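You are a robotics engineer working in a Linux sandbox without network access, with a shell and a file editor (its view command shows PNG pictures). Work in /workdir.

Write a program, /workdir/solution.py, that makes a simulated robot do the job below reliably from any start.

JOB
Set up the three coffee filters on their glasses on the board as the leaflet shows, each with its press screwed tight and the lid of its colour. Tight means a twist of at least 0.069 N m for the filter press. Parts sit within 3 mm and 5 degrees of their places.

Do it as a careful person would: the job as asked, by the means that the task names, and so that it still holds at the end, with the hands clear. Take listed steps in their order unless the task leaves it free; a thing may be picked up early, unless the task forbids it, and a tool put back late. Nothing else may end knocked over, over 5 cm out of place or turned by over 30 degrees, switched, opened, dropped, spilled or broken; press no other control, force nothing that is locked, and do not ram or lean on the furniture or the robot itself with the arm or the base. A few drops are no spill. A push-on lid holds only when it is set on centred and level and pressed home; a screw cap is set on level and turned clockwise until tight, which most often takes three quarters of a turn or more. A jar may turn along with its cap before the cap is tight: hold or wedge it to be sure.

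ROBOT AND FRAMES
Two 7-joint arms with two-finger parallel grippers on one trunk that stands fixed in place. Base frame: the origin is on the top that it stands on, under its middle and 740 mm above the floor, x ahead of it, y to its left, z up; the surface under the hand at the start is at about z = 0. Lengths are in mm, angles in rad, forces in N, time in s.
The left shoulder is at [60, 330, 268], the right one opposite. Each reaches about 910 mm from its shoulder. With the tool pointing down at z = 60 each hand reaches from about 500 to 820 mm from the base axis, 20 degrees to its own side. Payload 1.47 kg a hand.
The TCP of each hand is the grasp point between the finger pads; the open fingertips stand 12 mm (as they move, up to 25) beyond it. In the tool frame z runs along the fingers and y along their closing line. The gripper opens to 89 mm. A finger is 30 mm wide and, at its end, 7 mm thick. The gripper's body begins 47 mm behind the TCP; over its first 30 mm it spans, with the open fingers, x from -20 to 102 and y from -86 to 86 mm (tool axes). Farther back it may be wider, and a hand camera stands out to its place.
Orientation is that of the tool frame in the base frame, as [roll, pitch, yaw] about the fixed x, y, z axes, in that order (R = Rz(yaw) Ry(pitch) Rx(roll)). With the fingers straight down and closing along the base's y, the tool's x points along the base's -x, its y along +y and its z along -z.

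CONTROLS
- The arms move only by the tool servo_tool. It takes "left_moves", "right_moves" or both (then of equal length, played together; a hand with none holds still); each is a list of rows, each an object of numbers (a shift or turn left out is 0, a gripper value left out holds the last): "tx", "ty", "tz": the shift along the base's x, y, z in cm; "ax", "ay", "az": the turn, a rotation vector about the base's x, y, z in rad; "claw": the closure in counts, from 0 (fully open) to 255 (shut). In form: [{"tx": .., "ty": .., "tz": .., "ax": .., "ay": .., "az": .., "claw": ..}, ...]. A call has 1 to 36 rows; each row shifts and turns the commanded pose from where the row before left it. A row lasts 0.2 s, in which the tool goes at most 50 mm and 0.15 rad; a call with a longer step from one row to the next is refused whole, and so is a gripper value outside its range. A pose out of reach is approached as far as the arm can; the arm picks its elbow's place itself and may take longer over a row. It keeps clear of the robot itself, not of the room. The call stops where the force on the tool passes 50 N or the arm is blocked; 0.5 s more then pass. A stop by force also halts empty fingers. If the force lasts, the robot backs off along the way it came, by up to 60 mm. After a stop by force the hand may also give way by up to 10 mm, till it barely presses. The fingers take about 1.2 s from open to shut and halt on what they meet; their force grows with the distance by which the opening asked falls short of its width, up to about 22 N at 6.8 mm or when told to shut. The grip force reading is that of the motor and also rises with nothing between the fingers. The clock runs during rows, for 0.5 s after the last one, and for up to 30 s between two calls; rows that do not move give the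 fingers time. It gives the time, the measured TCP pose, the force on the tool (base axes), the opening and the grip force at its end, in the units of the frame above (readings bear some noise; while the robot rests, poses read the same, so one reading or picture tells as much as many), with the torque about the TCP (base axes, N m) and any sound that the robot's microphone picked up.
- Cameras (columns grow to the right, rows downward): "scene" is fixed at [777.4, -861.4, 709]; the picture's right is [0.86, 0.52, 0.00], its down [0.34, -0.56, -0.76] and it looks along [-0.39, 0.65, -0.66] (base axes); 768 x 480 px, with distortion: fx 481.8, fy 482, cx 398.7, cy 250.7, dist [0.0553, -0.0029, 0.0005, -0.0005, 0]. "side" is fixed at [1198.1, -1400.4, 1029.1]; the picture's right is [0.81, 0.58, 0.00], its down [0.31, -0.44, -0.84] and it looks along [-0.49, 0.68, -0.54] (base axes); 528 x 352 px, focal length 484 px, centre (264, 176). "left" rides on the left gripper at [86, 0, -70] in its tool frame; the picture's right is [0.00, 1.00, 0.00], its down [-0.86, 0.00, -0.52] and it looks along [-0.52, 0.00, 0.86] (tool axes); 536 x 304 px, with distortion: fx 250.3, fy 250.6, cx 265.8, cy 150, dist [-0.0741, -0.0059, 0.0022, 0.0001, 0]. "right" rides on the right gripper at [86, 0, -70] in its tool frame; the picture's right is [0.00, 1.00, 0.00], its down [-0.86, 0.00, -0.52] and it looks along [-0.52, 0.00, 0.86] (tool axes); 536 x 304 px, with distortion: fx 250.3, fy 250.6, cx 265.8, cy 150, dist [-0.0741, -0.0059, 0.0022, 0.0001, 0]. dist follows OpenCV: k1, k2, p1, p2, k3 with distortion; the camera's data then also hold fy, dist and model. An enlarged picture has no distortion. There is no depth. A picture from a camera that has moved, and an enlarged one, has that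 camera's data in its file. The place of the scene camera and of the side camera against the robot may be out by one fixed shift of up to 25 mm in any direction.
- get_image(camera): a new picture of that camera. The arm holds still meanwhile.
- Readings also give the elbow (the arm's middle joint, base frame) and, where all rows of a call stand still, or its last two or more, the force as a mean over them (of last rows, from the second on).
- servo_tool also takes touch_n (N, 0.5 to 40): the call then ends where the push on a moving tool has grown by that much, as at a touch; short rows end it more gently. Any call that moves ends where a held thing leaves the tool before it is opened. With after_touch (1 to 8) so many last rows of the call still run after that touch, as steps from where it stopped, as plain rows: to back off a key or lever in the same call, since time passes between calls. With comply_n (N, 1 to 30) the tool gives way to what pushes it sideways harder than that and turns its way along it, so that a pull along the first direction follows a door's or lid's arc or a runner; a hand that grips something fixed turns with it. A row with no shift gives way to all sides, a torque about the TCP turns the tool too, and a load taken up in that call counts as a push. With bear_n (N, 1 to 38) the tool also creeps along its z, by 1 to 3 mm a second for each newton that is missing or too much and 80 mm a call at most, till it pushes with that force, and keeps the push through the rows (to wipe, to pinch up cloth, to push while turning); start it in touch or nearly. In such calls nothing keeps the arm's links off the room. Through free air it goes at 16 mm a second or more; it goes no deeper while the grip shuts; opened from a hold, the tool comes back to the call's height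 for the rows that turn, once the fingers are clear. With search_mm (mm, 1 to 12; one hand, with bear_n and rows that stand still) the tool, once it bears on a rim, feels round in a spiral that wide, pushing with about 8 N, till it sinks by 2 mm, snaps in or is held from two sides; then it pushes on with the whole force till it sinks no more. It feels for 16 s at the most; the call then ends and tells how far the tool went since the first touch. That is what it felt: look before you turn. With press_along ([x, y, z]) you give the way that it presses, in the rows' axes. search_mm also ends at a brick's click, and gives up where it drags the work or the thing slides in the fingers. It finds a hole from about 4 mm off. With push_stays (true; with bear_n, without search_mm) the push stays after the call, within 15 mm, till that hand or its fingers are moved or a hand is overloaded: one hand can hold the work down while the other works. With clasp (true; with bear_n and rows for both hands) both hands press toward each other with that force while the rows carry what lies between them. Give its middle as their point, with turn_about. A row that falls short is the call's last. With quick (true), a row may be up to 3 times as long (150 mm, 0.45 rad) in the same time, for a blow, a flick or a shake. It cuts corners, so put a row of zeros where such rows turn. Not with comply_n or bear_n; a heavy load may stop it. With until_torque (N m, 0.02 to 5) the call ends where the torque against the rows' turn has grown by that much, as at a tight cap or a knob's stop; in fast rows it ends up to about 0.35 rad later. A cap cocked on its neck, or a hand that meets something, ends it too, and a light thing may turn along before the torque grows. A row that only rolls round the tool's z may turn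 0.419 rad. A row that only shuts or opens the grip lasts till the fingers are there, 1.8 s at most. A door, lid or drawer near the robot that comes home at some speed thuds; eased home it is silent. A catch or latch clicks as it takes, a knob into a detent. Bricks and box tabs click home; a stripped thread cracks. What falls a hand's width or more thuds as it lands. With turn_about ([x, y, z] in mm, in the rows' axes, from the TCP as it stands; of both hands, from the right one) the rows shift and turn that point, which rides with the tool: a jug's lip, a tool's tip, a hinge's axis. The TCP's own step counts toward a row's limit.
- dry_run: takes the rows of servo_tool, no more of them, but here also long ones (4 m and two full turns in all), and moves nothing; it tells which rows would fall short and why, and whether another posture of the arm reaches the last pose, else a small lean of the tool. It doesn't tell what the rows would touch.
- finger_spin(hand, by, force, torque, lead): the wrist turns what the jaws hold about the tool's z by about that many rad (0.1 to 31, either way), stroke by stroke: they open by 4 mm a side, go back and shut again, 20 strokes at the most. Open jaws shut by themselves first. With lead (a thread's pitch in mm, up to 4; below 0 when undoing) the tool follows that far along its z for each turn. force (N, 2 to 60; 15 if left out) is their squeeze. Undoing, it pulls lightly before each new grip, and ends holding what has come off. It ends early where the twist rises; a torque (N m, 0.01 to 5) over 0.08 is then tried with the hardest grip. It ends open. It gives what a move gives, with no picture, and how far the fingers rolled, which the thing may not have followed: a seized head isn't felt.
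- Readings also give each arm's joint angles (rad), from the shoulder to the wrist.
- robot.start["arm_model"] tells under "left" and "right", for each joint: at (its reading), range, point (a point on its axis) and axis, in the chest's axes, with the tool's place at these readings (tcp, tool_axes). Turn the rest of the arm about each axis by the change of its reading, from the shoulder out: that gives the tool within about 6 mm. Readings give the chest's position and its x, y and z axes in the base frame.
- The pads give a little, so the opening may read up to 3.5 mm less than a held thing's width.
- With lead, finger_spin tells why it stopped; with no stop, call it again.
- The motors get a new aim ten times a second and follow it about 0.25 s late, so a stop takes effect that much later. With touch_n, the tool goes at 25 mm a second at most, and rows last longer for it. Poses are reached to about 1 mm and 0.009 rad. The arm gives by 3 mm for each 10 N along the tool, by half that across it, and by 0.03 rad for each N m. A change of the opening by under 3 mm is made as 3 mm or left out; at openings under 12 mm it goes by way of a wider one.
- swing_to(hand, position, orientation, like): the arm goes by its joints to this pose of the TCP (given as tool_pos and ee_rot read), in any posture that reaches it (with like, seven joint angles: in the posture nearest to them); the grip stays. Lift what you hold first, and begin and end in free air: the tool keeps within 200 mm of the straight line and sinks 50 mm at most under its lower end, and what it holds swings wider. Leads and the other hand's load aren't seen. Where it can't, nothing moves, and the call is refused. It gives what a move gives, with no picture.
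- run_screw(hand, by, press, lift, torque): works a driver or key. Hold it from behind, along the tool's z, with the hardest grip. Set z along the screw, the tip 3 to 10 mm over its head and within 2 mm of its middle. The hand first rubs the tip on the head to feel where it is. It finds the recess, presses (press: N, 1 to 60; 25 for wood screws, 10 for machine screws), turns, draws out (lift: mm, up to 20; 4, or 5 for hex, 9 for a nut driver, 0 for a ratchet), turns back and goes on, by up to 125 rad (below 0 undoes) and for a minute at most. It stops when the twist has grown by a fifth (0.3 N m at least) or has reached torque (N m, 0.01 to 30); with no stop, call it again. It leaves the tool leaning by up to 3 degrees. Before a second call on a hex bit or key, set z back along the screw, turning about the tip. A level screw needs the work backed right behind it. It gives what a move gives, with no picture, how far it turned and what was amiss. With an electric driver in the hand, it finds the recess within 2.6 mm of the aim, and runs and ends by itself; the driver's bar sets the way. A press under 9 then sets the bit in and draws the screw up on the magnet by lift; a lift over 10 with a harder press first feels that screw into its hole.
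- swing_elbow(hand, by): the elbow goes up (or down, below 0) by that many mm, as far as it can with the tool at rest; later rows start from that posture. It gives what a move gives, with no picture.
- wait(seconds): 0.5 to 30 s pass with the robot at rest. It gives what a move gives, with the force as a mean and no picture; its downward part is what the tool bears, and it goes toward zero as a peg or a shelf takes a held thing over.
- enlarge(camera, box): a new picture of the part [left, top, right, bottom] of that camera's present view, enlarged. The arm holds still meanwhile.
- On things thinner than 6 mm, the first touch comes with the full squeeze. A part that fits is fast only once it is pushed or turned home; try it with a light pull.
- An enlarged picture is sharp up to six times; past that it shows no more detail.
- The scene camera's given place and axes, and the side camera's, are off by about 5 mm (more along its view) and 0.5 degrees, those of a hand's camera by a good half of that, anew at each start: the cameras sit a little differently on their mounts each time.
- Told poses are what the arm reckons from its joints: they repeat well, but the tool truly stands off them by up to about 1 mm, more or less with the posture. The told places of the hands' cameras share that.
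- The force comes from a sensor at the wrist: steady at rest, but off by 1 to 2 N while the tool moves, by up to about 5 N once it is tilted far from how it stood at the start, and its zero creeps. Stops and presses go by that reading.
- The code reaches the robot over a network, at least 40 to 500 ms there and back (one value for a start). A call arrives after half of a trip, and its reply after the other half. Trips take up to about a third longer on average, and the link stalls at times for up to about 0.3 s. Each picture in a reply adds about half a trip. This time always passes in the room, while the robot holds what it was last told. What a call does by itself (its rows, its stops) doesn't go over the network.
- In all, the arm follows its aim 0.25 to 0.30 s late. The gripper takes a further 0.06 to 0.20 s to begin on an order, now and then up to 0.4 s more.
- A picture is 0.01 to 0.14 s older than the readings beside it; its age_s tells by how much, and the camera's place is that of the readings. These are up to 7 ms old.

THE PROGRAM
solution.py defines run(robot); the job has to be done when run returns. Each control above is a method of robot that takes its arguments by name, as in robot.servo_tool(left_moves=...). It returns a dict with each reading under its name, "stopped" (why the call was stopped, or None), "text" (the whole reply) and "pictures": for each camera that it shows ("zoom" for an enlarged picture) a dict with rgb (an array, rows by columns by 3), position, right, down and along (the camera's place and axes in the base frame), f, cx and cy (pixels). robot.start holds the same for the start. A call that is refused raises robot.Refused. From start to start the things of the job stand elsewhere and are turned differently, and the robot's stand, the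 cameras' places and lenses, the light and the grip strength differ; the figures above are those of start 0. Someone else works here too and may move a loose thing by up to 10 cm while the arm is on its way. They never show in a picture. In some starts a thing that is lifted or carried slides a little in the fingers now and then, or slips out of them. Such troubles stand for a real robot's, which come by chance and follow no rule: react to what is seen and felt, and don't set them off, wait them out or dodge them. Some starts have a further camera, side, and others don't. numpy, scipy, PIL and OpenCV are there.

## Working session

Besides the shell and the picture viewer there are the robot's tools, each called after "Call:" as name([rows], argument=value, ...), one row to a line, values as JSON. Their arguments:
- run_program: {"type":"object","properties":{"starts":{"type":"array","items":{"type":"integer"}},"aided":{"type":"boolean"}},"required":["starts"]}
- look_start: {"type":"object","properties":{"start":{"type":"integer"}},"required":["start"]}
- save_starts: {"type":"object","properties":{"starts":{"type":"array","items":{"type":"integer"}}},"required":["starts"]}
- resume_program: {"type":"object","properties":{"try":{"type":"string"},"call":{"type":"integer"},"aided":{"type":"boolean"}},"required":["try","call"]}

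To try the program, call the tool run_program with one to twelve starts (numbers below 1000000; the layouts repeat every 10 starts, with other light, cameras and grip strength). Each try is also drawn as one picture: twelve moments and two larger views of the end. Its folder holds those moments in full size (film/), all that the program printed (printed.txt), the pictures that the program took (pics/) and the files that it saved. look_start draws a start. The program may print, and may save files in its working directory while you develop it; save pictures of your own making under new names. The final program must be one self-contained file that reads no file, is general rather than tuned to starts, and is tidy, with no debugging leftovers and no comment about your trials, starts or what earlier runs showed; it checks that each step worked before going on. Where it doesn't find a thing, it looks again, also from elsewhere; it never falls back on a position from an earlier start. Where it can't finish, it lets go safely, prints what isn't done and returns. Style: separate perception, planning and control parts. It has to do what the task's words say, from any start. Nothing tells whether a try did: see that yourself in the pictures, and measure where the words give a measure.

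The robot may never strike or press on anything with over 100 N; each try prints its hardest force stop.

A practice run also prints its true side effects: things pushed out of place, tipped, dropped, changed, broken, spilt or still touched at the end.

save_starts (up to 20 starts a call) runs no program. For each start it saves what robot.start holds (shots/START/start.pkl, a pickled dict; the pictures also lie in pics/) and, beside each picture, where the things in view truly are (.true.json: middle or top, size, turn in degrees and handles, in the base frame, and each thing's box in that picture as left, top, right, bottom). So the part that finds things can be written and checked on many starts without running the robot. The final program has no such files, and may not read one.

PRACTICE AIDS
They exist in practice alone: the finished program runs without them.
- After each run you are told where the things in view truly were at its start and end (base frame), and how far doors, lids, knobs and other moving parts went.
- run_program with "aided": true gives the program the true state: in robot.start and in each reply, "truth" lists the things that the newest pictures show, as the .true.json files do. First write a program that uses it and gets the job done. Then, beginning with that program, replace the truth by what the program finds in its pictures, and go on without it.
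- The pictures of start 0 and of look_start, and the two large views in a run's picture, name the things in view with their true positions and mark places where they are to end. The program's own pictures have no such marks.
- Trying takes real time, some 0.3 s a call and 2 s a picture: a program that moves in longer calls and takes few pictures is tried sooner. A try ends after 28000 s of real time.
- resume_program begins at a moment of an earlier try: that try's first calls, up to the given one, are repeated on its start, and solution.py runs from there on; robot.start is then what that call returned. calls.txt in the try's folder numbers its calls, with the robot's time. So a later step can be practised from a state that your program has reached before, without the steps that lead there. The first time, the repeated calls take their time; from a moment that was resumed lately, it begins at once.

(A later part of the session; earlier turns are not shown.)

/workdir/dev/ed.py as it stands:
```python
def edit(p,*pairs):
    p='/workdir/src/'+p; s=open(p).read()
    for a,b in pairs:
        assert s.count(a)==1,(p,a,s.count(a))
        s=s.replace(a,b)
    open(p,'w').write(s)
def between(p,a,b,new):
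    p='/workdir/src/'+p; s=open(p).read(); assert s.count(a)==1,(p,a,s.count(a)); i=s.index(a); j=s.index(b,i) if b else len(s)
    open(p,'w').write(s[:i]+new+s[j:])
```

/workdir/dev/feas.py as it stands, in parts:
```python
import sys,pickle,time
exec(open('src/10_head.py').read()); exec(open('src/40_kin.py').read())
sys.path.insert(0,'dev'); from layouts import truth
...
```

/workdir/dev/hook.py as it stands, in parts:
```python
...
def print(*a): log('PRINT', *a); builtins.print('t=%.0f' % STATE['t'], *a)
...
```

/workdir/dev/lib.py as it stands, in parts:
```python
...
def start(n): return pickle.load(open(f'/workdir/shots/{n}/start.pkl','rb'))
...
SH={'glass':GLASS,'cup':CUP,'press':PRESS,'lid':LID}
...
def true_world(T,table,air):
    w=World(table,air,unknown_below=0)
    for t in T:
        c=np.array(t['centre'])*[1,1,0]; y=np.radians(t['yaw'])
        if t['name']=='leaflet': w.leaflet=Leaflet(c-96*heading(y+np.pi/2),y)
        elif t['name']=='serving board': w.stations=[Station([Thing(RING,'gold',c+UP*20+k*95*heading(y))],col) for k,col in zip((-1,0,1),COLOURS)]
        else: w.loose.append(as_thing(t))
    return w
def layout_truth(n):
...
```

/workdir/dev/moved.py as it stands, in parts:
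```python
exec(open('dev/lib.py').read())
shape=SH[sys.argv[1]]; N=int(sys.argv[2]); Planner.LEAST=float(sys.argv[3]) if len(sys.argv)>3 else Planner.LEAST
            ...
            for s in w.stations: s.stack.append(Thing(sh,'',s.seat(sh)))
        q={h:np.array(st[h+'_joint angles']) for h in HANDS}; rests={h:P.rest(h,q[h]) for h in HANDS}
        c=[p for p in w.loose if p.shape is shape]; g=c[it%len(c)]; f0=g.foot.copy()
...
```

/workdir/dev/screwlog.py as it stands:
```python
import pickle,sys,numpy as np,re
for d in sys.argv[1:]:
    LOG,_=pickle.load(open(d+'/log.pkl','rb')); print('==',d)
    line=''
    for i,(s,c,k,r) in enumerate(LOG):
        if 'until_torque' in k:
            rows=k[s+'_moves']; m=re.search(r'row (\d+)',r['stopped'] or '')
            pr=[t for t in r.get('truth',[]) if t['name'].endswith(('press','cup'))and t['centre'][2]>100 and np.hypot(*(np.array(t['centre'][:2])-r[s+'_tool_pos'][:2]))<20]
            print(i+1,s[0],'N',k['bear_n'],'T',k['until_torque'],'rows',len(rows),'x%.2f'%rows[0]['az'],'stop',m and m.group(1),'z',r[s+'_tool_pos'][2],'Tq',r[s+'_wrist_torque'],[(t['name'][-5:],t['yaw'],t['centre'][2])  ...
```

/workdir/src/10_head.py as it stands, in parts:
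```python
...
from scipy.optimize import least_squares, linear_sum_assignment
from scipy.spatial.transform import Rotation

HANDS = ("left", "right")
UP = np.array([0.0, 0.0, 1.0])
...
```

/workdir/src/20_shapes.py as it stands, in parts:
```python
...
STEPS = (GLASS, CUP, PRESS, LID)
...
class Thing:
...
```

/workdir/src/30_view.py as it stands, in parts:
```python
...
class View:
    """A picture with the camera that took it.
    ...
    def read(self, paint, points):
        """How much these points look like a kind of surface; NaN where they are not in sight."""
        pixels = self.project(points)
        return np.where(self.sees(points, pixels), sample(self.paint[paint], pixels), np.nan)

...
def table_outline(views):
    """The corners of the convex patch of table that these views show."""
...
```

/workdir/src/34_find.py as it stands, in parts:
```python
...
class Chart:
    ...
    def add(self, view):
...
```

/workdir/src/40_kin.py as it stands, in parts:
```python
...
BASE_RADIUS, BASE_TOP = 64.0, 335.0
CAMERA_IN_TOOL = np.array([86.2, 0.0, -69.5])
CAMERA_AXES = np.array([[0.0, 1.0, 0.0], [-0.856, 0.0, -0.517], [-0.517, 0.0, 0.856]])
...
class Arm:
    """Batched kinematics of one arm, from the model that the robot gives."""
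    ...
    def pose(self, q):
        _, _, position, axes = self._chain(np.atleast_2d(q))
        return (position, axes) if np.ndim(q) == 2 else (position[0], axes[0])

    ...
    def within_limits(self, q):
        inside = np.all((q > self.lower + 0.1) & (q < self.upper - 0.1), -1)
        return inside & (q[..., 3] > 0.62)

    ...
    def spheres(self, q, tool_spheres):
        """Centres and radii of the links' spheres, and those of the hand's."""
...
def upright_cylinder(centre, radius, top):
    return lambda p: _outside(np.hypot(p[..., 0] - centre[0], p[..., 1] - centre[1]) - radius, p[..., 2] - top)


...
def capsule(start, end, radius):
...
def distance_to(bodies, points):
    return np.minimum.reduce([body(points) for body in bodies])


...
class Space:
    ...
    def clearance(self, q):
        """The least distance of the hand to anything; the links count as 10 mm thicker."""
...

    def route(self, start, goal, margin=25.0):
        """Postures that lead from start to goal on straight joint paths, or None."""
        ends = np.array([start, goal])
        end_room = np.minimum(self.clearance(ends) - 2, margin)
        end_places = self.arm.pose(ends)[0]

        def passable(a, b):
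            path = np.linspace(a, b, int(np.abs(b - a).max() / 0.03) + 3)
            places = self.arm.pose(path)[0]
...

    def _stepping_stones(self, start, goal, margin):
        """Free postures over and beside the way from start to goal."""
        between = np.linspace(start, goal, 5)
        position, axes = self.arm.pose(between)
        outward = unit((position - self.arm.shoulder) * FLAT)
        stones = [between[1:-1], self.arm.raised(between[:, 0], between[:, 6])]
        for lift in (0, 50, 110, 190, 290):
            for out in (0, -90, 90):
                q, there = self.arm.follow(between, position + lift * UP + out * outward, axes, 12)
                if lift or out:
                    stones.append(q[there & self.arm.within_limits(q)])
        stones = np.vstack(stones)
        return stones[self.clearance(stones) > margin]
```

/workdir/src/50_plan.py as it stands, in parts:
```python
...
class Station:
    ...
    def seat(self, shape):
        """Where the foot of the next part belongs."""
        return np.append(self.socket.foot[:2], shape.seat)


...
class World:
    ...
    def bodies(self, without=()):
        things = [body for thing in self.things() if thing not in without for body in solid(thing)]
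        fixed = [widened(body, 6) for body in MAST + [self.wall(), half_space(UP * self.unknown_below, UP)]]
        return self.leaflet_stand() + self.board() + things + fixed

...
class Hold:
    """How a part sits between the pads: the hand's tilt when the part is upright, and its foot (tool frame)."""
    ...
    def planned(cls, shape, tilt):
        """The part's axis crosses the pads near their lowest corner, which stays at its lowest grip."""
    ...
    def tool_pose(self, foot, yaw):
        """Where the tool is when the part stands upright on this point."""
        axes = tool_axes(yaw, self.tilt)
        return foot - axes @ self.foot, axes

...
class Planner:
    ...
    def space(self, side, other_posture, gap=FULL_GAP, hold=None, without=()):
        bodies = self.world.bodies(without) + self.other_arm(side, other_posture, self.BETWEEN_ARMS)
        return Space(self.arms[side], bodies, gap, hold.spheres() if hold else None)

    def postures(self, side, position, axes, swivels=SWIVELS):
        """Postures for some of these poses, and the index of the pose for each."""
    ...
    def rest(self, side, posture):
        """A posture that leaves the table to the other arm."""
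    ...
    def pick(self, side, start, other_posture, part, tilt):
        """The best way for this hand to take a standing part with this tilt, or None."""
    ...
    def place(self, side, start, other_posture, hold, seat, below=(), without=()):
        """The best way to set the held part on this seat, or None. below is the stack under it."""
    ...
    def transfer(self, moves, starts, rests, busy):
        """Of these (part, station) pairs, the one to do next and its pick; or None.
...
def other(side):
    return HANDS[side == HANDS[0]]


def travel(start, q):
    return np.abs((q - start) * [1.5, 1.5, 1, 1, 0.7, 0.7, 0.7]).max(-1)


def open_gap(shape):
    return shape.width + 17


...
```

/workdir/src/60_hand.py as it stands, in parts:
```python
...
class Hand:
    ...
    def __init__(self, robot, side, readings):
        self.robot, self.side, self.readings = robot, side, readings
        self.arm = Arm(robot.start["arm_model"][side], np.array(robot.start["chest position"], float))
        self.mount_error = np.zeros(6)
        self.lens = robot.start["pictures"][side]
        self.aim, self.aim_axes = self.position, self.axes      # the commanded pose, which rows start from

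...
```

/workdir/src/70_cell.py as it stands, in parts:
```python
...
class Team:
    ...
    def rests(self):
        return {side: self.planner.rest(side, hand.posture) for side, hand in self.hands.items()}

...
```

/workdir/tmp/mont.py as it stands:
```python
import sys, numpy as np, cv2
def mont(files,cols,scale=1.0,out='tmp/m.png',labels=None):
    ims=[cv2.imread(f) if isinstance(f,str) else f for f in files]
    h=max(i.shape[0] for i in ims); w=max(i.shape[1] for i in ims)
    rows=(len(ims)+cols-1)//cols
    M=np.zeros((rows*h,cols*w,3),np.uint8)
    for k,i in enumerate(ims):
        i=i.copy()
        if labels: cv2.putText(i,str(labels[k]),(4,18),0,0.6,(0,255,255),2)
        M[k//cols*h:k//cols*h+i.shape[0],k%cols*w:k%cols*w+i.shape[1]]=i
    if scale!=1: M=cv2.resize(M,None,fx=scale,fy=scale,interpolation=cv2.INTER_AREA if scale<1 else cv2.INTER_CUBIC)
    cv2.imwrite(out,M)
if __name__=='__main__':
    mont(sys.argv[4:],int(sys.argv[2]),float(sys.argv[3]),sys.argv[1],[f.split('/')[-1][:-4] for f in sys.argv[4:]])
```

```bash
cd /workdir && python3 dev/screwlog.py runs/025_start4 runs/025_start5 runs/022_start3 | cut -c1-130
```

```text
== runs/025_start4
243 l N 9 T 0.035 rows 14 x-0.33 stop 3 z 183.6 Tq [-0.07, -0.04, 0.0] [('r cup', -92.0, 116.0), ('press', -86.0, 137.0)]
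249 l N 9 T 0.035 rows 14 x-0.33 stop 3 z 183.8 Tq [-0.04, -0.07, 0.0] [('r cup', -92.0, 116.0), ('press', -107.0, 137.0)]
255 l N 9 T 0.035 rows 14 x-0.33 stop 6 z 183.6 Tq [0.0, -0.05, -0.01] [('r cup', -92.0, 116.0), ('press', 156.0, 136.0)]
261 l N 9 T 0.035 rows 14 x-0.33 stop 5 z 183.3 Tq [-0.02, -0.05, 0.0] [('r cup', -93.0, 116.0), ('press', 82.0, 136.0)]
267 l N 9 T 0.035 rows 14 x-0.33 stop 3 z 183.2 Tq [0.0, -0.05, 0.0] [('r cup', -93.0, 116.0), ('press', 50.0, 136.0)]
272 l N 9 T 0.035 rows 14 x-0.33 stop 9 z 182.7 Tq [-0.01, -0.01, 0.0] [('r cup', -93.0, 116.0), ('press', -101.0, 136.0)]
278 l N 9 T 0.035 rows 14 x-0.33 stop 3 z 182.7 Tq [-0.05, -0.04, 0.0] [('r cup', -94.0, 116.0), ('press', -134.0, 136.0)]
283 l N 9 T 0.035 rows 14 x-0.33 stop 11 z 182.3 Tq [-0.06, -0.07, 0.01] [('r cup', -94.0, 116.0), ('press', 43.0, 135.0)]
292 l N 27 T 0.11 rows 30 x-0.04 stop None z 181.9 Tq [-0.1, 0.16, 0.02] [('r cup', -94.0, 116.0), ('press', -25.0, 135.0)]
298 l N 9 T 0.035 rows 14 x-0.33 stop 8 z 181.8 Tq [-0.07, -0.09, -0.01] [('r cup', -94.0, 116.0), ('press', -152.0, 135.0)]
308 l N 32 T 0.11 rows 30 x-0.04 stop None z 181.5 Tq [-0.03, 0.1, 0.02] [('r cup', -94.0, 116.0), ('press', 139.0, 134.0)]
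314 l N 9 T 0.035 rows 14 x-0.33 stop 12 z 181.3 Tq [-0.07, -0.07, 0.0] [('r cup', -107.0, 116.0), ('press', -59.0, 134.0)]
324 l N 36 T 0.11 rows 30 x-0.04 stop 3 z 181.6 Tq [-0.08, -0.05, 0.0] [('r cup', -108.0, 116.0), ('press', -62.0, 134.0)]
358 l N 9 T 0.035 rows 14 x-0.33 stop None z 183.2 Tq [-0.08, -0.05, 0.01] [('r cup', -79.0, 116.0), ('press', -138.0, 136.0)]
364 l N 9 T 0.035 rows 14 x-0.33 stop None z 182.3 Tq [-0.09, -0.02, 0.01] [('r cup', -79.0, 116.0), ('press', -41.0, 135.0)]
371 l N 9 T 0.035 rows 14 x-0.33 stop 6 z 182.4 Tq [-0.09, -0.12, 0.0] [('r cup', -79.0, 116.0), ('press', -129.0, 135.0)]
380 l N 27 T 0.11 rows 30 x-0.04 stop None z 182.2 Tq [-0.08, 0.05, -0.02] [('r cup', -80.0, 116.0), ('press', 162.0, 135.0)]
386 l N 9 T 0.035 rows 14 x-0.33 stop 3 z 182.0 Tq [-0.1, -0.1, -0.01] [('r cup', -80.0, 116.0), ('press', 142.0, 135.0)]
395 l N 32 T 0.11 rows 30 x-0.04 stop None z 181.8 Tq [-0.06, 0.11, 0.01] [('r cup', -80.0, 116.0), ('press', 74.0, 135.0)]
401 l N 9 T 0.035 rows 14 x-0.33 stop 10 z 181.8 Tq [-0.06, -0.14, 0.02] [('r cup', -80.0, 116.0), ('press', -92.0, 135.0)]
411 l N 36 T 0.11 rows 30 x-0.04 stop None z 181.2 Tq [-0.06, 0.07, 0.02] [('r cup', -80.0, 116.0), ('press', -161.0, 134.0)]
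442 l N 9 T 0.035 rows 14 x-0.33 stop 5 z 181.4 Tq [-0.06, -0.09, 0.01] [('r cup', -81.0, 116.0), ('press', 138.0, 134.0)]
447 l N 9 T 0.035 rows 14 x-0.33 stop 2 z 181.3 Tq [-0.01, -0.13, -0.01] [('r cup', -88.0, 116.0), ('press', 128.0, 134.0)]
453 l N 9 T 0.035 rows 14 x-0.33 stop 2 z 181.5 Tq [-0.02, -0.14, 0.01] [('r cup', -94.0, 116.0), ('press', 118.0, 134.0)]
458 l N 9 T 0.035 rows 14 x-0.33 stop 2 z 181.3 Tq [-0.02, -0.09, 0.0] [('r cup', -104.0, 116.0), ('press', 107.0, 134.0)]
463 l N 9 T 0.035 rows 14 x-0.33 stop 2 z 181.4 Tq [-0.05, -0.13, 0.0] [('r cup', -106.0, 116.0), ('press', 104.0, 134.0)]
469 l N 9 T 0.035 rows 14 x-0.33 stop 2 z 181.4 Tq [-0.02, -0.14, 0.01] [('r cup', -120.0, 116.0), ('press', 90.0, 134.0)]
474 l N 9 T 0.035 rows 14 x-0.33 stop 2 z 181.3 Tq [-0.06, -0.15, 0.0] [('r cup', -121.0, 116.0), ('press', 89.0, 134.0)]
479 l N 9 T 0.035 rows 14 x-0.33 stop 2 z 181.6 Tq [-0.06, -0.1, 0.0] [('r cup', -122.0, 116.0), ('press', 88.0, 134.0)]
484 l N 9 T 0.035 rows 14 x-0.33 stop 2 z 181.5 Tq [-0.02, -0.13, 0.0] [('r cup', -123.0, 116.0), ('press', 87.0, 134.0)]
489 l N 9 T 0.035 rows 14 x-0.33 stop 2 z 181.4 Tq [-0.07, -0.12, 0.0] [('r cup', -126.0, 116.0), ('press', 83.0, 134.0)]
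494 l N 9 T 0.035 rows 14 x-0.33 stop 2 z 181.3 Tq [-0.06, -0.16, 0.02] [('r cup', -130.0, 116.0), ('press', 79.0, 134.0)]
502 l N 27 T 0.11 rows 30 x-0.04 stop 3 z 181.6 Tq [-0.11, -0.1, -0.01] [('r cup', -129.0, 116.0), ('press', 76.0, 134.0)]
542 l N 9 T 0.035 rows 14 x-0.33 stop 3 z 183.7 Tq [-0.08, -0.12, -0.01] [('r cup', 154.0, 116.0), ('press', 86.0, 137.0)]
548 l N 9 T 0.035 rows 14 x-0.33 stop 9 z 183.3 Tq [-0.06, -0.15, 0.0] [('r cup', 154.0, 116.0), ('press', -68.0, 136.0)]
554 l N 9 T 0.035 rows 14 x-0.33 stop 14 z 182.6 Tq [-0.06, -0.14, 0.01] [('r cup', 153.0, 116.0), ('press', 32.0, 136.0)]
559 l N 9 T 0.035 rows 14 x-0.33 stop 3 z 182.6 Tq [-0.04, -0.08, 0.01] [('r cup', 153.0, 116.0), ('press', -5.0, 136.0)]
565 l N 9 T 0.035 rows 14 x-0.33 stop 4 z 182.7 Tq [-0.06, -0.14, 0.01] [('r cup', 152.0, 116.0), ('press', -48.0, 135.0)]
570 l N 9 T 0.035 rows 14 x-0.33 stop None z 182.2 Tq [0.02, -0.05, 0.01] [('r cup', 150.0, 116.0), ('press', 49.0, 135.0)]
577 l N 9 T 0.035 rows 14 x-0.33 stop None z 181.4 Tq [0.0, -0.07, 0.03] [('r cup', 147.0, 116.0), ('press', 148.0, 134.0)]
583 l N 9 T 0.035 rows 14 x-0.33 stop 2 z 181.4 Tq [-0.07, -0.1, 0.0] [('r cup', 143.0, 116.0), ('press', 139.0, 134.0)]
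592 l N 27 T 0.11 rows 30 x-0.04 stop 5 z 181.2 Tq [-0.08, -0.08, 0.0] [('r cup', 141.0, 116.0), ('press', 129.0, 134.0)]
== runs/025_start5
241 l N 9 T 0.035 rows 14 x-0.33 stop None z 183.4 Tq [0.06, 0.08, 0.02] [('r cup', -52.0, 116.0), ('press', -8.0, 136.0)]
247 l N 9 T 0.035 rows 14 x-0.33 stop None z 183.0 Tq [0.08, 0.08, 0.0] [('r cup', -54.0, 116.0), ('press', 88.0, 135.0)]
253 l N 9 T 0.035 rows 14 x-0.33 stop None z 182.3 Tq [0.07, 0.08, 0.01] [('r cup', -54.0, 116.0), ('press', -175.0, 135.0)]
259 l N 9 T 0.035 rows 14 x-0.33 stop None z 181.8 Tq [0.05, 0.1, 0.02] [('r cup', -55.0, 116.0), ('press', -78.0, 134.0)]
265 l N 9 T 0.035 rows 14 x-0.33 stop 3 z 181.7 Tq [0.04, 0.04, 0.0] [('r cup', -63.0, 116.0), ('press', -98.0, 134.0)]
273 l N 27 T 0.11 rows 30 x-0.04 stop 6 z 182.0 Tq [0.12, 0.0, 0.0] [('r cup', -64.0, 116.0), ('press', -109.0, 134.0)]
312 l N 9 T 0.035 rows 14 x-0.33 stop 8 z 184.0 Tq [0.1, 0.03, 0.0] [('r cup', -94.0, 116.0), ('press', 38.0, 136.0)]
318 l N 9 T 0.035 rows 14 x-0.33 stop 7 z 183.8 Tq [0.03, 0.04, 0.01] [('r cup', -89.0, 116.0), ('press', -57.0, 136.0)]
324 l N 9 T 0.035 rows 14 x-0.33 stop None z 182.8 Tq [0.03, 0.06, 0.02] [('r cup', -91.0, 116.0), ('press', 40.0, 135.0)]
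331 l N 9 T 0.035 rows 14 x-0.33 stop None z 182.4 Tq [0.05, -0.01, 0.01] [('r cup', -91.0, 116.0), ('press', 136.0, 135.0)]
338 l N 9 T 0.035 rows 14 x-0.33 stop 14 z 182.0 Tq [0.04, 0.02, 0.0] [('r cup', -85.0, 116.0), ('press', -90.0, 134.0)]
347 l N 27 T 0.11 rows 30 x-0.04 stop None z 181.6 Tq [0.26, 0.23, 0.03] [('r cup', -86.0, 116.0), ('press', -159.0, 134.0)]
353 l N 9 T 0.035 rows 14 x-0.33 stop 3 z 181.6 Tq [0.08, -0.03, 0.01] [('r cup', -100.0, 116.0), ('press', 175.0, 134.0)]
362 l N 32 T 0.11 rows 30 x-0.04 stop 6 z 182.1 Tq [0.03, 0.03, 0.01] [('r cup', -101.0, 116.0), ('press', 163.0, 134.0)]
404 l N 9 T 0.035 rows 14 x-0.33 stop None z 183.7 Tq [0.07, 0.01, 0.01] [('r cup', 160.0, 116.0), ('press', -9.0, 136.0)]
411 l N 9 T 0.035 rows 14 x-0.33 stop None z 183.1 Tq [0.07, -0.03, 0.0] [('r cup', 159.0, 116.0), ('press', 87.0, 135.0)]
417 l N 9 T 0.035 rows 14 x-0.33 stop None z 182.3 Tq [0.07, 0.0, 0.01] [('r cup', 158.0, 116.0), ('press', -177.0, 135.0)]
424 l N 9 T 0.035 rows 14 x-0.33 stop None z 181.8 Tq [-0.04, 0.04, 0.01] [('r cup', 157.0, 116.0), ('press', -80.0, 134.0)]
430 l N 9 T 0.035 rows 14 x-0.33 stop 2 z 182.1 Tq [0.01, 0.1, 0.0] [('r cup', 155.0, 116.0), ('press', -96.0, 134.0)]
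438 l N 27 T 0.11 rows 30 x-0.04 stop 5 z 182.0 Tq [0.02, 0.0, 0.01] [('r cup', 154.0, 116.0), ('press', -105.0, 134.0)]
== runs/022_start3
219 l N 9 T 0.035 rows 14 x-0.33 stop 10 z 185.8 Tq [-0.01, 0.03, 0.0] [('r cup', 83.0, 116.0), ('press', -21.0, 136.0)]
224 l N 9 T 0.035 rows 14 x-0.33 stop None z 185.1 Tq [0.06, -0.09, 0.01] [('r cup', 79.0, 116.0), ('press', 75.0, 136.0)]
230 l N 9 T 0.035 rows 14 x-0.33 stop 3 z 185.6 Tq [0.03, 0.09, 0.0] [('r cup', 79.0, 116.0), ('press', 43.0, 136.0)]
236 l N 9 T 0.035 rows 14 x-0.33 stop None z 184.6 Tq [-0.04, -0.03, 0.0] [('r cup', 75.0, 117.0), ('press', 140.0, 135.0)]
242 l N 9 T 0.035 rows 14 x-0.33 stop None z 183.4 Tq [0.01, 0.12, 0.01] [('r cup', 75.0, 116.0), ('press', -123.0, 134.0)]
248 l N 9 T 0.035 rows 14 x-0.33 stop 7 z 183.8 Tq [0.02, 0.02, 0.0] [('r cup', 63.0, 116.0), ('press', 145.0, 134.0)]
257 l N 27 T 0.11 rows 30 x-0.04 stop 5 z 184.2 Tq [0.0, 0.07, -0.01] [('r cup', 63.0, 116.0), ('press', 136.0, 134.0)]
301 l N 9 T 0.035 rows 14 x-0.33 stop 4 z 186.4 Tq [0.03, 0.02, 0.0] [('r cup', -175.0, 116.0), ('press', -178.0, 137.0)]
307 l N 9 T 0.035 rows 14 x-0.33 stop None z 185.6 Tq [0.02, 0.02, 0.01] [('r cup', -177.0, 117.0), ('press', -82.0, 136.0)]
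313 l N 9 T 0.035 rows 14 x-0.33 stop 12 z 185.0 Tq [-0.02, 0.04, -0.01] [('r cup', -177.0, 116.0), ('press', 74.0, 136.0)]
319 l N 9 T 0.035 rows 14 x-0.33 stop None z 184.5 Tq [0.09, -0.03, 0.01] [('r cup', -178.0, 117.0), ('press', 170.0, 135.0)]
325 l N 9 T 0.035 rows 14 x-0.33 stop None z 183.6 Tq [0.03, 0.02, 0.0] [('r cup', -179.0, 116.0), ('press', -92.0, 135.0)]
331 l N 9 T 0.035 rows 14 x-0.33 stop 3 z 183.7 Tq [-0.02, 0.0, -0.01] [('r cup', 179.0, 116.0), ('press', -126.0, 134.0)]
340 l N 27 T 0.11 rows 30 x-0.04 stop 4 z 183.8 Tq [0.03, 0.05, -0.01] [('r cup', 179.0, 116.0), ('press', -134.0, 134.0)]
373 l N 9 T 0.035 rows 14 x-0.33 stop None z 185.2 Tq [0.04, -0.02, -0.01] [('r cup', -133.0, 116.0), ('press', -102.0, 136.0)]
380 l N 9 T 0.035 rows 14 x-0.33 stop None z 184.6 Tq [0.02, 0.04, 0.0] [('r cup', -134.0, 116.0), ('press', -6.0, 135.0)]
386 l N 9 T 0.035 rows 14 x-0.33 stop None z 184.1 Tq [0.08, 0.03, -0.02] [('r cup', -135.0, 116.0), ('press', 91.0, 135.0)]
393 l N 9 T 0.035 rows 14 x-0.33 stop None z 183.4 Tq [0.09, 0.0, 0.0] [('r cup', -138.0, 116.0), ('press', -173.0, 134.0)]
399 l N 9 T 0.035 rows 14 x-0.33 stop 2 z 183.6 Tq [0.06, 0.07, -0.01] [('r cup', -140.0, 116.0), ('press', 173.0, 134.0)]
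408 l N 27 T 0.11 rows 30 x-0.04 stop 6 z 183.4 Tq [0.02, 0.11, 0.0] [('r cup', -142.0, 116.0), ('press', 160.0, 134.0)]
```

```bash
cd /workdir && cat > dev/map.py <<'EOF'
exec(open('dev/lib.py').read())
shape=SH[sys.argv[1]]; xs=eval(sys.argv[2]); ys=eval(sys.argv[3]); n=int(sys.argv[4]) if len(sys.argv)>4 else 1
st=start(n); arms={h:Arm(st['arm_model'][h],np.array([0,0,268.])) for h in HANDS}
table=table_outline([View(p) for p in st['pictures'].values()])
print('     '+''.join('%8d'%y for y in ys))
for x in xs:
    line='%5d'%x
    for y in ys:
        w=true_world(layout_truth(n),table,np.zeros((1,3))); P=Planner(w,arms)
        w.loose=[]
        for sh in STEPS[:STEPS.index(shape)]:
            for s in w.stations: s.stack.append(Thing(sh,'',s.seat(sh)))
        g=Thing(shape,'pale',np.array([x,y,0.]))
        if distance_to(w.bodies([g])[:-1]+[upright_cylinder(a.shoulder,64,335) for a in arms.values()],g.foot+10*UP)<shape.radius: line+='       .'; continue
        w.loose=[g]
        q={h:np.array(st[h+'_joint angles']) for h in HANDS}; rests={h:P.rest(h,q[h]) for h in HANDS}
        r=P.transfer([(g,w.stations[1])],rests,rests,'right')
        line+='%8s'%('%s%d/%d'%(r[0].side[0],round(np.degrees(r[0].hold.tilt)),r[0].merit) if r else 'XXX')
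    print(line,flush=True)
EOF
python3 -c "
exec(open('dev/lib.py').read())
st=start(1); print(np.array(st['arm_model']['right']['range']).T); print(table_outline([View(p) for p in st['pictures'].values()]).round()[:,:2].tolist())"
time python3 dev/map.py cup "range(-120,130,30)" "range(-260,-50,30)"
```

```text
[[-3.05 -2.02 -3.05 -0.05 -3.05 -1.66 -3.05]
 [ 3.05  2.06  3.05  3.16  3.05  3.11  3.05]]
[[1070.0, -110.0], [1040.0, 390.0], [330.0, 390.0], [100.0, 380.0], [-270.0, 240.0], [-280.0, 230.0], [-280.0, -40.0], [-270.0, -450.0], [-20.0, -500.0], [410.0, -500.0], [1030.0, -490.0], [1040.0, -480.0], [1050.0, -450.0], [1060.0, -320.0], [1070.0, -170.0]]
         -260    -230    -200    -170    -140    -110     -80
 -120     XXX     XXX     XXX     XXX  l62/18     XXX     XXX
  -90     XXX     XXX  r52/17  l62/18  l62/17     XXX     XXX
  -60     XXX     XXX  r52/17  r52/17  l52/17     XXX     XXX
  -30     XXX     XXX  r42/17  r42/18  l52/18  l15/-3       .
    0       .     XXX  r42/17  r42/18  l42/20   r30/5       .
   30       .  r-30/1 r-30/14 r-30/20 r-30/19 r-15/11       .
   60       .  r-30/3 r-30/19 r-30/20  l15/20 r-15/17 r-15/17
   90       . r-30/12 r-30/20 l-15/19 r-15/19   l0/19  r30/20
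  120       . r-30/19 r-30/20 r-15/19 r-15/19   l0/19   l0/19
real	5m9.521s
user	5m8.643s
sys	0m0.271s
```

```bash
cd /workdir && cat > dev/why.py <<'EOF'
exec(open('dev/lib.py').read())
shape=SH[sys.argv[1]]; x,y=map(float,sys.argv[2:4]); n=int(sys.argv[4]) if len(sys.argv)>4 else 1
st=start(n); arms={h:Arm(st['arm_model'][h],np.array([0,0,268.])) for h in HANDS}
table=table_outline([View(p) for p in st['pictures'].values()])
w=true_world(layout_truth(n),table,np.zeros((1,3))); P=Planner(w,arms); g=Thing(shape,'pale',np.array([x,y,0.])); w.loose=[g]
q0={h:np.array(st[h+'_joint angles']) for h in HANDS}; rests={h:P.rest(h,q0[h]) for h in HANDS}
for side in HANDS:
  for tilt in np.radians([-45,-30,-15,0,15,30,42,52,62,75]):
    hold=Hold.planned(shape,tilt); yaws=np.radians(np.arange(0,360,12)); pos,ax=hold.tool_pose(g.foot,yaws)
    q,which=P.postures(side,pos,ax,eval(os.environ.get('SW','P.SWIVELS'))); sp=P.space(side,rests[other(side)],open_gap(shape),without=[g])
    if not len(q): print(side,round(np.degrees(tilt)),'no IK'); continue
    c=sp.clearance(q); b=np.argmax(c)
    (L,lr),(H,hr)=sp.arm.spheres(q[b:b+1],sp.tool); C=np.concatenate([L,H],1)[0]; R=np.concatenate([lr+10,hr])
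    D=np.array([f(C)-R for f in sp.bodies]); D[:,0]=999; i,j=np.unravel_index(D.argmin(),D.shape)
    pk=P.pick(side,rests[side],rests[other(side)],g,tilt)
    print(side,round(np.degrees(tilt)),len(q),'best %.0f yaw %.0f'%(c[b],np.degrees(yaws[which[b]])),q[b],'body',i,'sphere',j,'%.0f'%D.min(),'pick',pk and round(pk.merit))
EOF
python3 dev/why.py cup -76 -100
```

```text
left -45 128 best 12 yaw 228 [ 2.73  1.27 -1.19  1.4   0.61  1.81 -0.83] body 11 sphere 10 12 pick 7
left -30 130 best 17 yaw 216 [ 2.94  1.04 -1.18  1.79  0.6   1.38 -0.99] body 8 sphere 5 17 pick 8
left -15 126 best 6 yaw 288 [ 0.75  0.82  1.18  2.04 -0.68  1.09  1.05] body 8 sphere 6 6 pick None
left 0 115 best -48 yaw 180 [ 0.72  0.64  1.18  2.25 -0.86  0.82 -0.66] body 8 sphere 6 -48 pick None
left 15 120 best 6 yaw 108 [ 0.75  0.83  1.18  2.04 -0.68  1.09 -2.09] body 8 sphere 6 6 pick None
left 30 117 best 17 yaw 36 [ 2.94  1.04 -1.18  1.79  0.6   1.38  2.15] body 8 sphere 5 17 pick 8
left 42 121 best 22 yaw 48 [ 2.76  1.23 -1.19  1.47  0.62  1.74  2.31] body 11 sphere 14 22 pick 17
left 52 118 best 21 yaw 36 [ 2.79  1.33 -1.19  1.36  0.5   1.8   2.19] body 11 sphere 14 21 pick 10
left 62 106 best 20 yaw 36 [ 2.69  1.46 -1.19  1.12  0.46  1.99  2.2 ] body 11 sphere 14 20 pick 15
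left 75 73 best -1 yaw 0 [ 2.78  1.06 -0.6   1.59 -0.42  1.54  2.41] body 11 sphere 13 -1 pick -5
right -45 87 best 12 yaw 204 [ 1.99  0.1   0.6   2.63 -0.77  1.1  -0.36] body 11 sphere 10 12 pick 9
right -30 85 best 22 yaw 228 [ 2.41 -0.24  0.    2.93 -0.91  0.68 -0.78] body 11 sphere 20 22 pick 19
right -15 99 best 22 yaw 300 [ 0.53 -0.5   1.22  2.87 -1.84 -0.58 -1.5 ] body 11 sphere 20 22 pick 17
right 0 114 best 7 yaw 312 [ 1.61 -0.33  0.6   2.95  0.39  0.5   2.68] body 8 sphere 7 7 pick 1
right 15 89 best 12 yaw 132 [ 0.5  -0.36  1.19  2.85 -1.93 -0.51  1.44] body 6 sphere 39 12 pick 6
right 30 69 best 22 yaw 48 [ 1.85 -0.3   0.61  2.95 -0.7   0.57  2.21] body 11 sphere 29 22 pick 19
right 42 68 best 22 yaw 36 [ 1.99 -0.04  0.6   2.77 -0.84  0.94  2.65] body 11 sphere 29 22 pick 18
right 52 69 best 21 yaw 36 [ 2.1   0.14  0.6   2.67 -0.94  1.16  2.84] body 11 sphere 14 21 pick 17
right 62 53 best 20 yaw 60 [ 2.89  0.12 -0.    2.84 -1.22  1.14  2.95] body 11 sphere 14 20 pick 15
right 75 54 best -1 yaw 0 [ 2.61  0.66 -0.    2.09 -0.51  1.65  2.94] body 11 sphere 13 -1 pick -7
```

```bash
cd /workdir && cat > dev/why2.py <<'EOF'
exec(open('dev/lib.py').read())
shape=SH[sys.argv[1]]; x,y=map(float,sys.argv[2:4]); n=int(sys.argv[4]) if len(sys.argv)>4 else 1
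st=start(n); arms={h:Arm(st['arm_model'][h],np.array([0,0,268.])) for h in HANDS}
table=table_outline([View(p) for p in st['pictures'].values()])
w=true_world(layout_truth(n),table,np.zeros((1,3))); P=Planner(w,arms); g=Thing(shape,'pale',np.array([x,y,0.])); w.loose=[g]
for sh in STEPS[:STEPS.index(shape)]:
    for s in w.stations: s.stack.append(Thing(sh,'',s.seat(sh)))
q0={h:np.array(st[h+'_joint angles']) for h in HANDS}; rests={h:P.rest(h,q0[h]) for h in HANDS}; s=w.stations[1]
print(rests)
for side in HANDS:
  for tilt in P.TILTS:
    o=rests[other(side)]; pk=P.pick(side,rests[side],o,g,tilt)
    if not pk: print(side,round(np.degrees(tilt)),'no pick'); continue
    pl=P.place(side,pk.lifted,o,pk.hold,s.seat(shape),s.stack,[g])
    if not pl: print(side,round(np.degrees(tilt)),'no place'); continue
    e=P.space(side,o,open_gap(shape)); l=P.space(side,o,shape.width,pk.hold,[g]); t=time.time()
    r1=e.route(rests[side],pk.posture); r2=l.route(pk.lifted,pl.posture)
    print(side,round(np.degrees(tilt)),'merit %.0f %.0f'%(pk.merit,pl.merit),pk.posture,'routes',r1 and len(r1),r2 and len(r2),'t %.1f'%(time.time()-t))
EOF
python3 dev/why2.py cup -76 -100;  python3 dev/why2.py cup -60 -240
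```

```text
{'left': array([-0.21,  0.  , -0.  ,  1.54, -0.  ,  1.6 , -2.  ]), 'right': array([ 0.  ,  0.  , -0.  ,  1.54, -0.  ,  1.6 , -2.  ])}
left 0 no pick
left 15 no pick
left 30 merit 8 20 [ 2.89  1.   -1.22  1.59  0.54  1.56  2.19] routes None None t 1.6
left -15 no pick
left 42 merit 17 20 [ 2.74  1.19 -1.19  1.25  0.51  1.83  2.23] routes None None t 0.6
left 52 merit 10 20 [ 2.79  1.3  -1.19  1.16  0.4   1.86  2.13] routes None None t 1.6
left -30 merit 8 20 [ 2.89  1.   -1.22  1.59  0.54  1.56 -0.95] routes None None t 1.1
left 62 merit 15 20 [ 2.62  1.46 -1.17  0.77  0.37  2.1   2.17] routes None None t 0.9
right 0 merit 1 20 [ 2.56 -0.61 -0.51  2.88 -0.38  0.85 -2.22] routes None None t 0.7
right 15 merit 6 20 [ 2.83 -0.57 -0.49  2.84 -0.63  0.98  2.19] routes None None t 1.4
right 30 merit 19 20 [ 2.57 -0.48  0.07  2.88 -0.6   0.96  2.2 ] routes None None t 1.0
right -15 merit 17 20 [ 2.8  -0.65 -0.48  2.9  -0.68  0.96 -1.13] routes None None t 2.2
right 42 merit 18 20 [ 2.74 -0.29  0.11  2.8  -0.72  1.1   2.49] routes None None t 1.5
right 52 merit 17 20 [ 2.91 -0.24  0.14  2.87 -0.86  1.16  2.63] routes None None t 1.8
right -30 merit 19 20 [ 2.57 -0.48  0.07  2.88 -0.6   0.96 -0.95] routes None None t 1.4
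right 62 merit 15 19 [ 2.88  0.24  0.09  2.45 -0.71  1.43  2.84] routes None None t 3.4
{'left': array([-0.21,  0.  , -0.  ,  1.54, -0.  ,  1.6 , -2.  ]), 'right': array([ 0.  ,  0.  , -0.  ,  1.54, -0.  ,  1.6 , -2.  ])}
left 0 no pick
left 15 no pick
left 30 merit 3 21 [ 0.49  0.6   1.16  2.27 -1.05  0.28  0.33] routes None None t 0.5
left -15 no pick
left 42 merit 17 20 [ 2.74  1.27 -1.22  1.21  0.42  1.46  1.75] routes None None t 0.6
left 52 merit 16 20 [ 2.68  1.38 -1.2   1.    0.32  1.59  1.83] routes None None t 0.8
left -30 merit 13 20 [ 2.89  1.11 -1.26  1.59  0.55  1.16 -1.72] routes None None t 1.0
left 62 merit 16 20 [ 2.55  1.52 -1.19  0.66  0.23  1.79  1.91] routes None None t 1.0
right 0 no pick
right 15 no pick
right 30 merit 16 20 [ 2.9  -0.43  0.03  2.8  -0.2   1.26  2.82] routes None None t 2.1
right -15 no pick
right 42 merit 16 21 [ 2.51 -0.24  0.63  2.69 -0.19  1.32  2.76] routes None None t 1.1
right 52 merit 15 21 [ 1.46  0.5   1.21  2.33 -0.36  1.61 -2.83] routes None None t 1.0
right -30 merit 20 21 [ 2.31 -0.35 -0.02  2.73  0.1   1.28  0.15] routes None None t 0.5
right 62 merit 3 21 [ 1.9   0.83  1.21  2.26 -0.64  1.88 -2.74] routes None None t 0.8
```

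```bash
cd /workdir && python3 - <<'EOF'
import sys; sys.path.insert(0,'dev')
from ed import *
between('40_kin.py','    def route(self, start, goal, margin=25.0):','    def _stepping_stones(', '''    def route(self, start, goal, thorough=True):
        """Postures that lead from start to goal on straight joint paths, or None."""
        ends = np.array([start, goal])
        way = self._over_stones(ends, self._test(ends, 25.0))
        if way is None and thorough:
            way = self._through_trees(ends, self._test(ends, 14.0))
        return way

    def _test(self, ends, margin):
        """Tells which postures keep this margin; near the ends, which may be tight, less will do."""
        end_room = np.minimum(self.clearance(ends) - 2, margin)
        end_places = self.arm.pose(ends)[0]

        def free(q):
            away = np.linalg.norm(self.arm.pose(q)[0][:, None] - end_places, axis=-1)
            return self.clearance(q) >= np.minimum((end_room + 0.15 * away).min(1), margin)
        return free

    def _passable(self, start, goal, free):
        """The robot swings only where the tool keeps near the straight line."""
        path = np.linspace(start, goal, int(np.abs(goal - start).max() / 0.03) + 3)
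        places = self.arm.pose(path)[0]
        chord = capsule(places[0], places[-1], 0)(places).max()
        sag = min(places[0, 2], places[-1, 2]) - places[:, 2].min()
        return chord < 170 and sag < 35 and free(path).all()

    def _over_stones(self, ends, free):
        """The shortest way through a few plain postures."""
        if self._passable(*ends, free):
            return [ends[1]]
        stones = self._stepping_stones(*ends)
        nodes = np.vstack([ends, stones[free(stones)]])
        cost = cdist(nodes * JOINT_WEIGHTS, nodes * JOINT_WEIGHTS) + 0.4
        queue, done = [(0.0, 0.0, [0])], set()
        for _ in range(1500):
            if not queue:
                break
            _, spent, path = heapq.heappop(queue)
            if path[-1] in done or (len(path) > 1 and not self._passable(nodes[path[-2]], nodes[path[-1]], free)):
                continue
            if path[-1] == 1:
                return list(nodes[path[1:]])
            done.add(path[-1])
            for i in set(range(len(nodes))) - done:
                so_far = spent + cost[path[-1], i]
                heapq.heappush(queue, (so_far + (cost[i, 1] if i != 1 else 0), so_far, path + [i]))
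        return None

    def _through_trees(self, ends, free):
        """For tight corners: random trees grow from both ends till they meet."""
        random = np.random.default_rng(0)
        low, high = ends.min(0) - 0.9, ends.max(0) + 0.9
        nodes, parents, tree = ends, np.array([-1, -1]), np.array([0, 1])
        for turn_number in range(400):
            own, others = np.nonzero(tree == turn_number % 2)[0], np.nonzero(tree != turn_number % 2)[0]
            aims = random.choice(others[-40:], 12)
            targets = np.vstack([nodes[aims], random.uniform(low, high, (24, 7))])
            nearest = own[cdist(targets * JOINT_WEIGHTS, nodes[own] * JOINT_WEIGHTS).argmin(1)]
            steps = targets - nodes[nearest]
            lengths = np.abs(steps).max(1, keepdims=True)
            paths = nodes[nearest, None] + np.linspace(0.1, 1, 10)[:, None] * (steps / np.maximum(lengths / 0.35, 1))[:, None]
            able = free(paths.reshape(-1, 7)).reshape(-1, 10) & self.arm.within_limits(paths)
            reached = np.cumprod(able, 1).sum(1)
            for i in np.nonzero((reached[:12] == 10) & (lengths[:12, 0] <= 0.35))[0]:
                branches = [[nearest[i]], [aims[i]]]
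                for branch in branches:
                    while parents[branch[-1]] >= 0:
                        branch.append(parents[branch[-1]])
                first, second = sorted(branches, key=lambda branch: branch[-1])
                return self._shortened(nodes[first[::-1] + second], free)
            grown = np.nonzero(reached > 2)[0]
            nodes = np.vstack([nodes, paths[grown, reached[grown] - 1]])
            parents, tree = np.append(parents, nearest[grown]), np.append(tree, tree[nearest[grown]])
        return None

    def _shortened(self, path, free):
        way, here = [], 0
        while here < len(path) - 1:
            here = next((i for i in range(len(path) - 1, here, -1) if self._passable(path[here], path[i], free)), here + 1)
            way.append(path[here])
        return way

''')
edit('40_kin.py',('def _stepping_stones(self, start, goal, margin):\n        """Free postures over','def _stepping_stones(self, start, goal):\n        """Postures over'),
('''        stones = np.vstack(stones)
        return stones[self.clearance(stones) > margin]''','''        return np.vstack(stones)'''),
('CAMERA_IN_TOOL = np','JOINT_WEIGHTS = np.array([1.5, 1.5, 1, 1, 0.7, 0.7, 0.6])\nCAMERA_IN_TOOL = np'))
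edit('50_plan.py',('np.abs((q - start) * [1.5, 1.5, 1, 1, 0.7, 0.7, 0.7])','np.abs((q - start) * JOINT_WEIGHTS)'))
edit('10_head.py',('from scipy.spatial.transform','from scipy.spatial.distance import cdist\nfrom scipy.spatial.transform'))
EOF
python3 dev/why2.py cup -76 -100 & python3 dev/why2.py cup -60 -240 > tmp/o2; wait; cat tmp/o2
```

```text
{'left': array([-0.21,  0.  , -0.  ,  1.54, -0.  ,  1.6 , -2.  ]), 'right': array([ 0.  ,  0.  , -0.  ,  1.54, -0.  ,  1.6 , -2.  ])}
left 0 no pick
left 15 no pick
left 30 merit 8 20 [ 2.89  1.   -1.22  1.59  0.54  1.56  2.19] routes 6 4 t 3.2
left -15 no pick
left 42 merit 17 20 [ 2.74  1.19 -1.19  1.25  0.51  1.83  2.23] routes 5 7 t 2.0
left 52 merit 10 20 [ 2.79  1.3  -1.19  1.16  0.4   1.86  2.13] routes 5 5 t 4.2
left -30 merit 8 20 [ 2.89  1.   -1.22  1.59  0.54  1.56 -0.95] routes 5 6 t 4.0
left 62 merit 15 20 [ 2.62  1.46 -1.17  0.77  0.37  2.1   2.17] routes 5 4 t 3.1
right 0 merit 1 20 [ 2.56 -0.61 -0.51  2.88 -0.38  0.85 -2.22] routes 5 6 t 3.5
right 15 merit 6 20 [ 2.83 -0.57 -0.49  2.84 -0.63  0.98  2.19] routes 5 5 t 3.2
right 30 merit 19 20 [ 2.57 -0.48  0.07  2.88 -0.6   0.96  2.2 ] routes 4 5 t 3.5
right -15 merit 17 20 [ 2.8  -0.65 -0.48  2.9  -0.68  0.96 -1.13] routes 3 4 t 4.5
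right 42 merit 18 20 [ 2.74 -0.29  0.11  2.8  -0.72  1.1   2.49] routes 6 4 t 4.1
right 52 merit 17 20 [ 2.91 -0.24  0.14  2.87 -0.86  1.16  2.63] routes 4 4 t 3.6
right -30 merit 19 20 [ 2.57 -0.48  0.07  2.88 -0.6   0.96 -0.95] routes 4 3 t 3.7
right 62 merit 15 19 [ 2.88  0.24  0.09  2.45 -0.71  1.43  2.84] routes 5 5 t 7.0
{'left': array([-0.21,  0.  , -0.  ,  1.54, -0.  ,  1.6 , -2.  ]), 'right': array([ 0.  ,  0.  , -0.  ,  1.54, -0.  ,  1.6 , -2.  ])}
left 0 no pick
left 15 no pick
left 30 merit 3 21 [ 0.49  0.6   1.16  2.27 -1.05  0.28  0.33] routes 3 4 t 1.4
left -15 no pick
left 42 merit 17 20 [ 2.74  1.27 -1.22  1.21  0.42  1.46  1.75] routes 5 5 t 2.6
left 52 merit 16 20 [ 2.68  1.38 -1.2   1.    0.32  1.59  1.83] routes 5 4 t 2.8
left -30 merit 13 20 [ 2.89  1.11 -1.26  1.59  0.55  1.16 -1.72] routes 6 5 t 3.1
left 62 merit 16 20 [ 2.55  1.52 -1.19  0.66  0.23  1.79  1.91] routes 6 5 t 3.1
right 0 no pick
right 15 no pick
right 30 merit 16 20 [ 2.9  -0.43  0.03  2.8  -0.2   1.26  2.82] routes 3 3 t 3.7
right -15 no pick
right 42 merit 16 21 [ 2.51 -0.24  0.63  2.69 -0.19  1.32  2.76] routes 3 3 t 3.2
right 52 merit 15 21 [ 1.46  0.5   1.21  2.33 -0.36  1.61 -2.83] routes 5 5 t 4.1
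right -30 merit 20 21 [ 2.31 -0.35 -0.02  2.73  0.1   1.28  0.15] routes 4 5 t 3.5
right 62 merit 3 21 [ 1.9   0.83  1.21  2.26 -0.64  1.88 -2.74] routes 4 5 t 4.0
```

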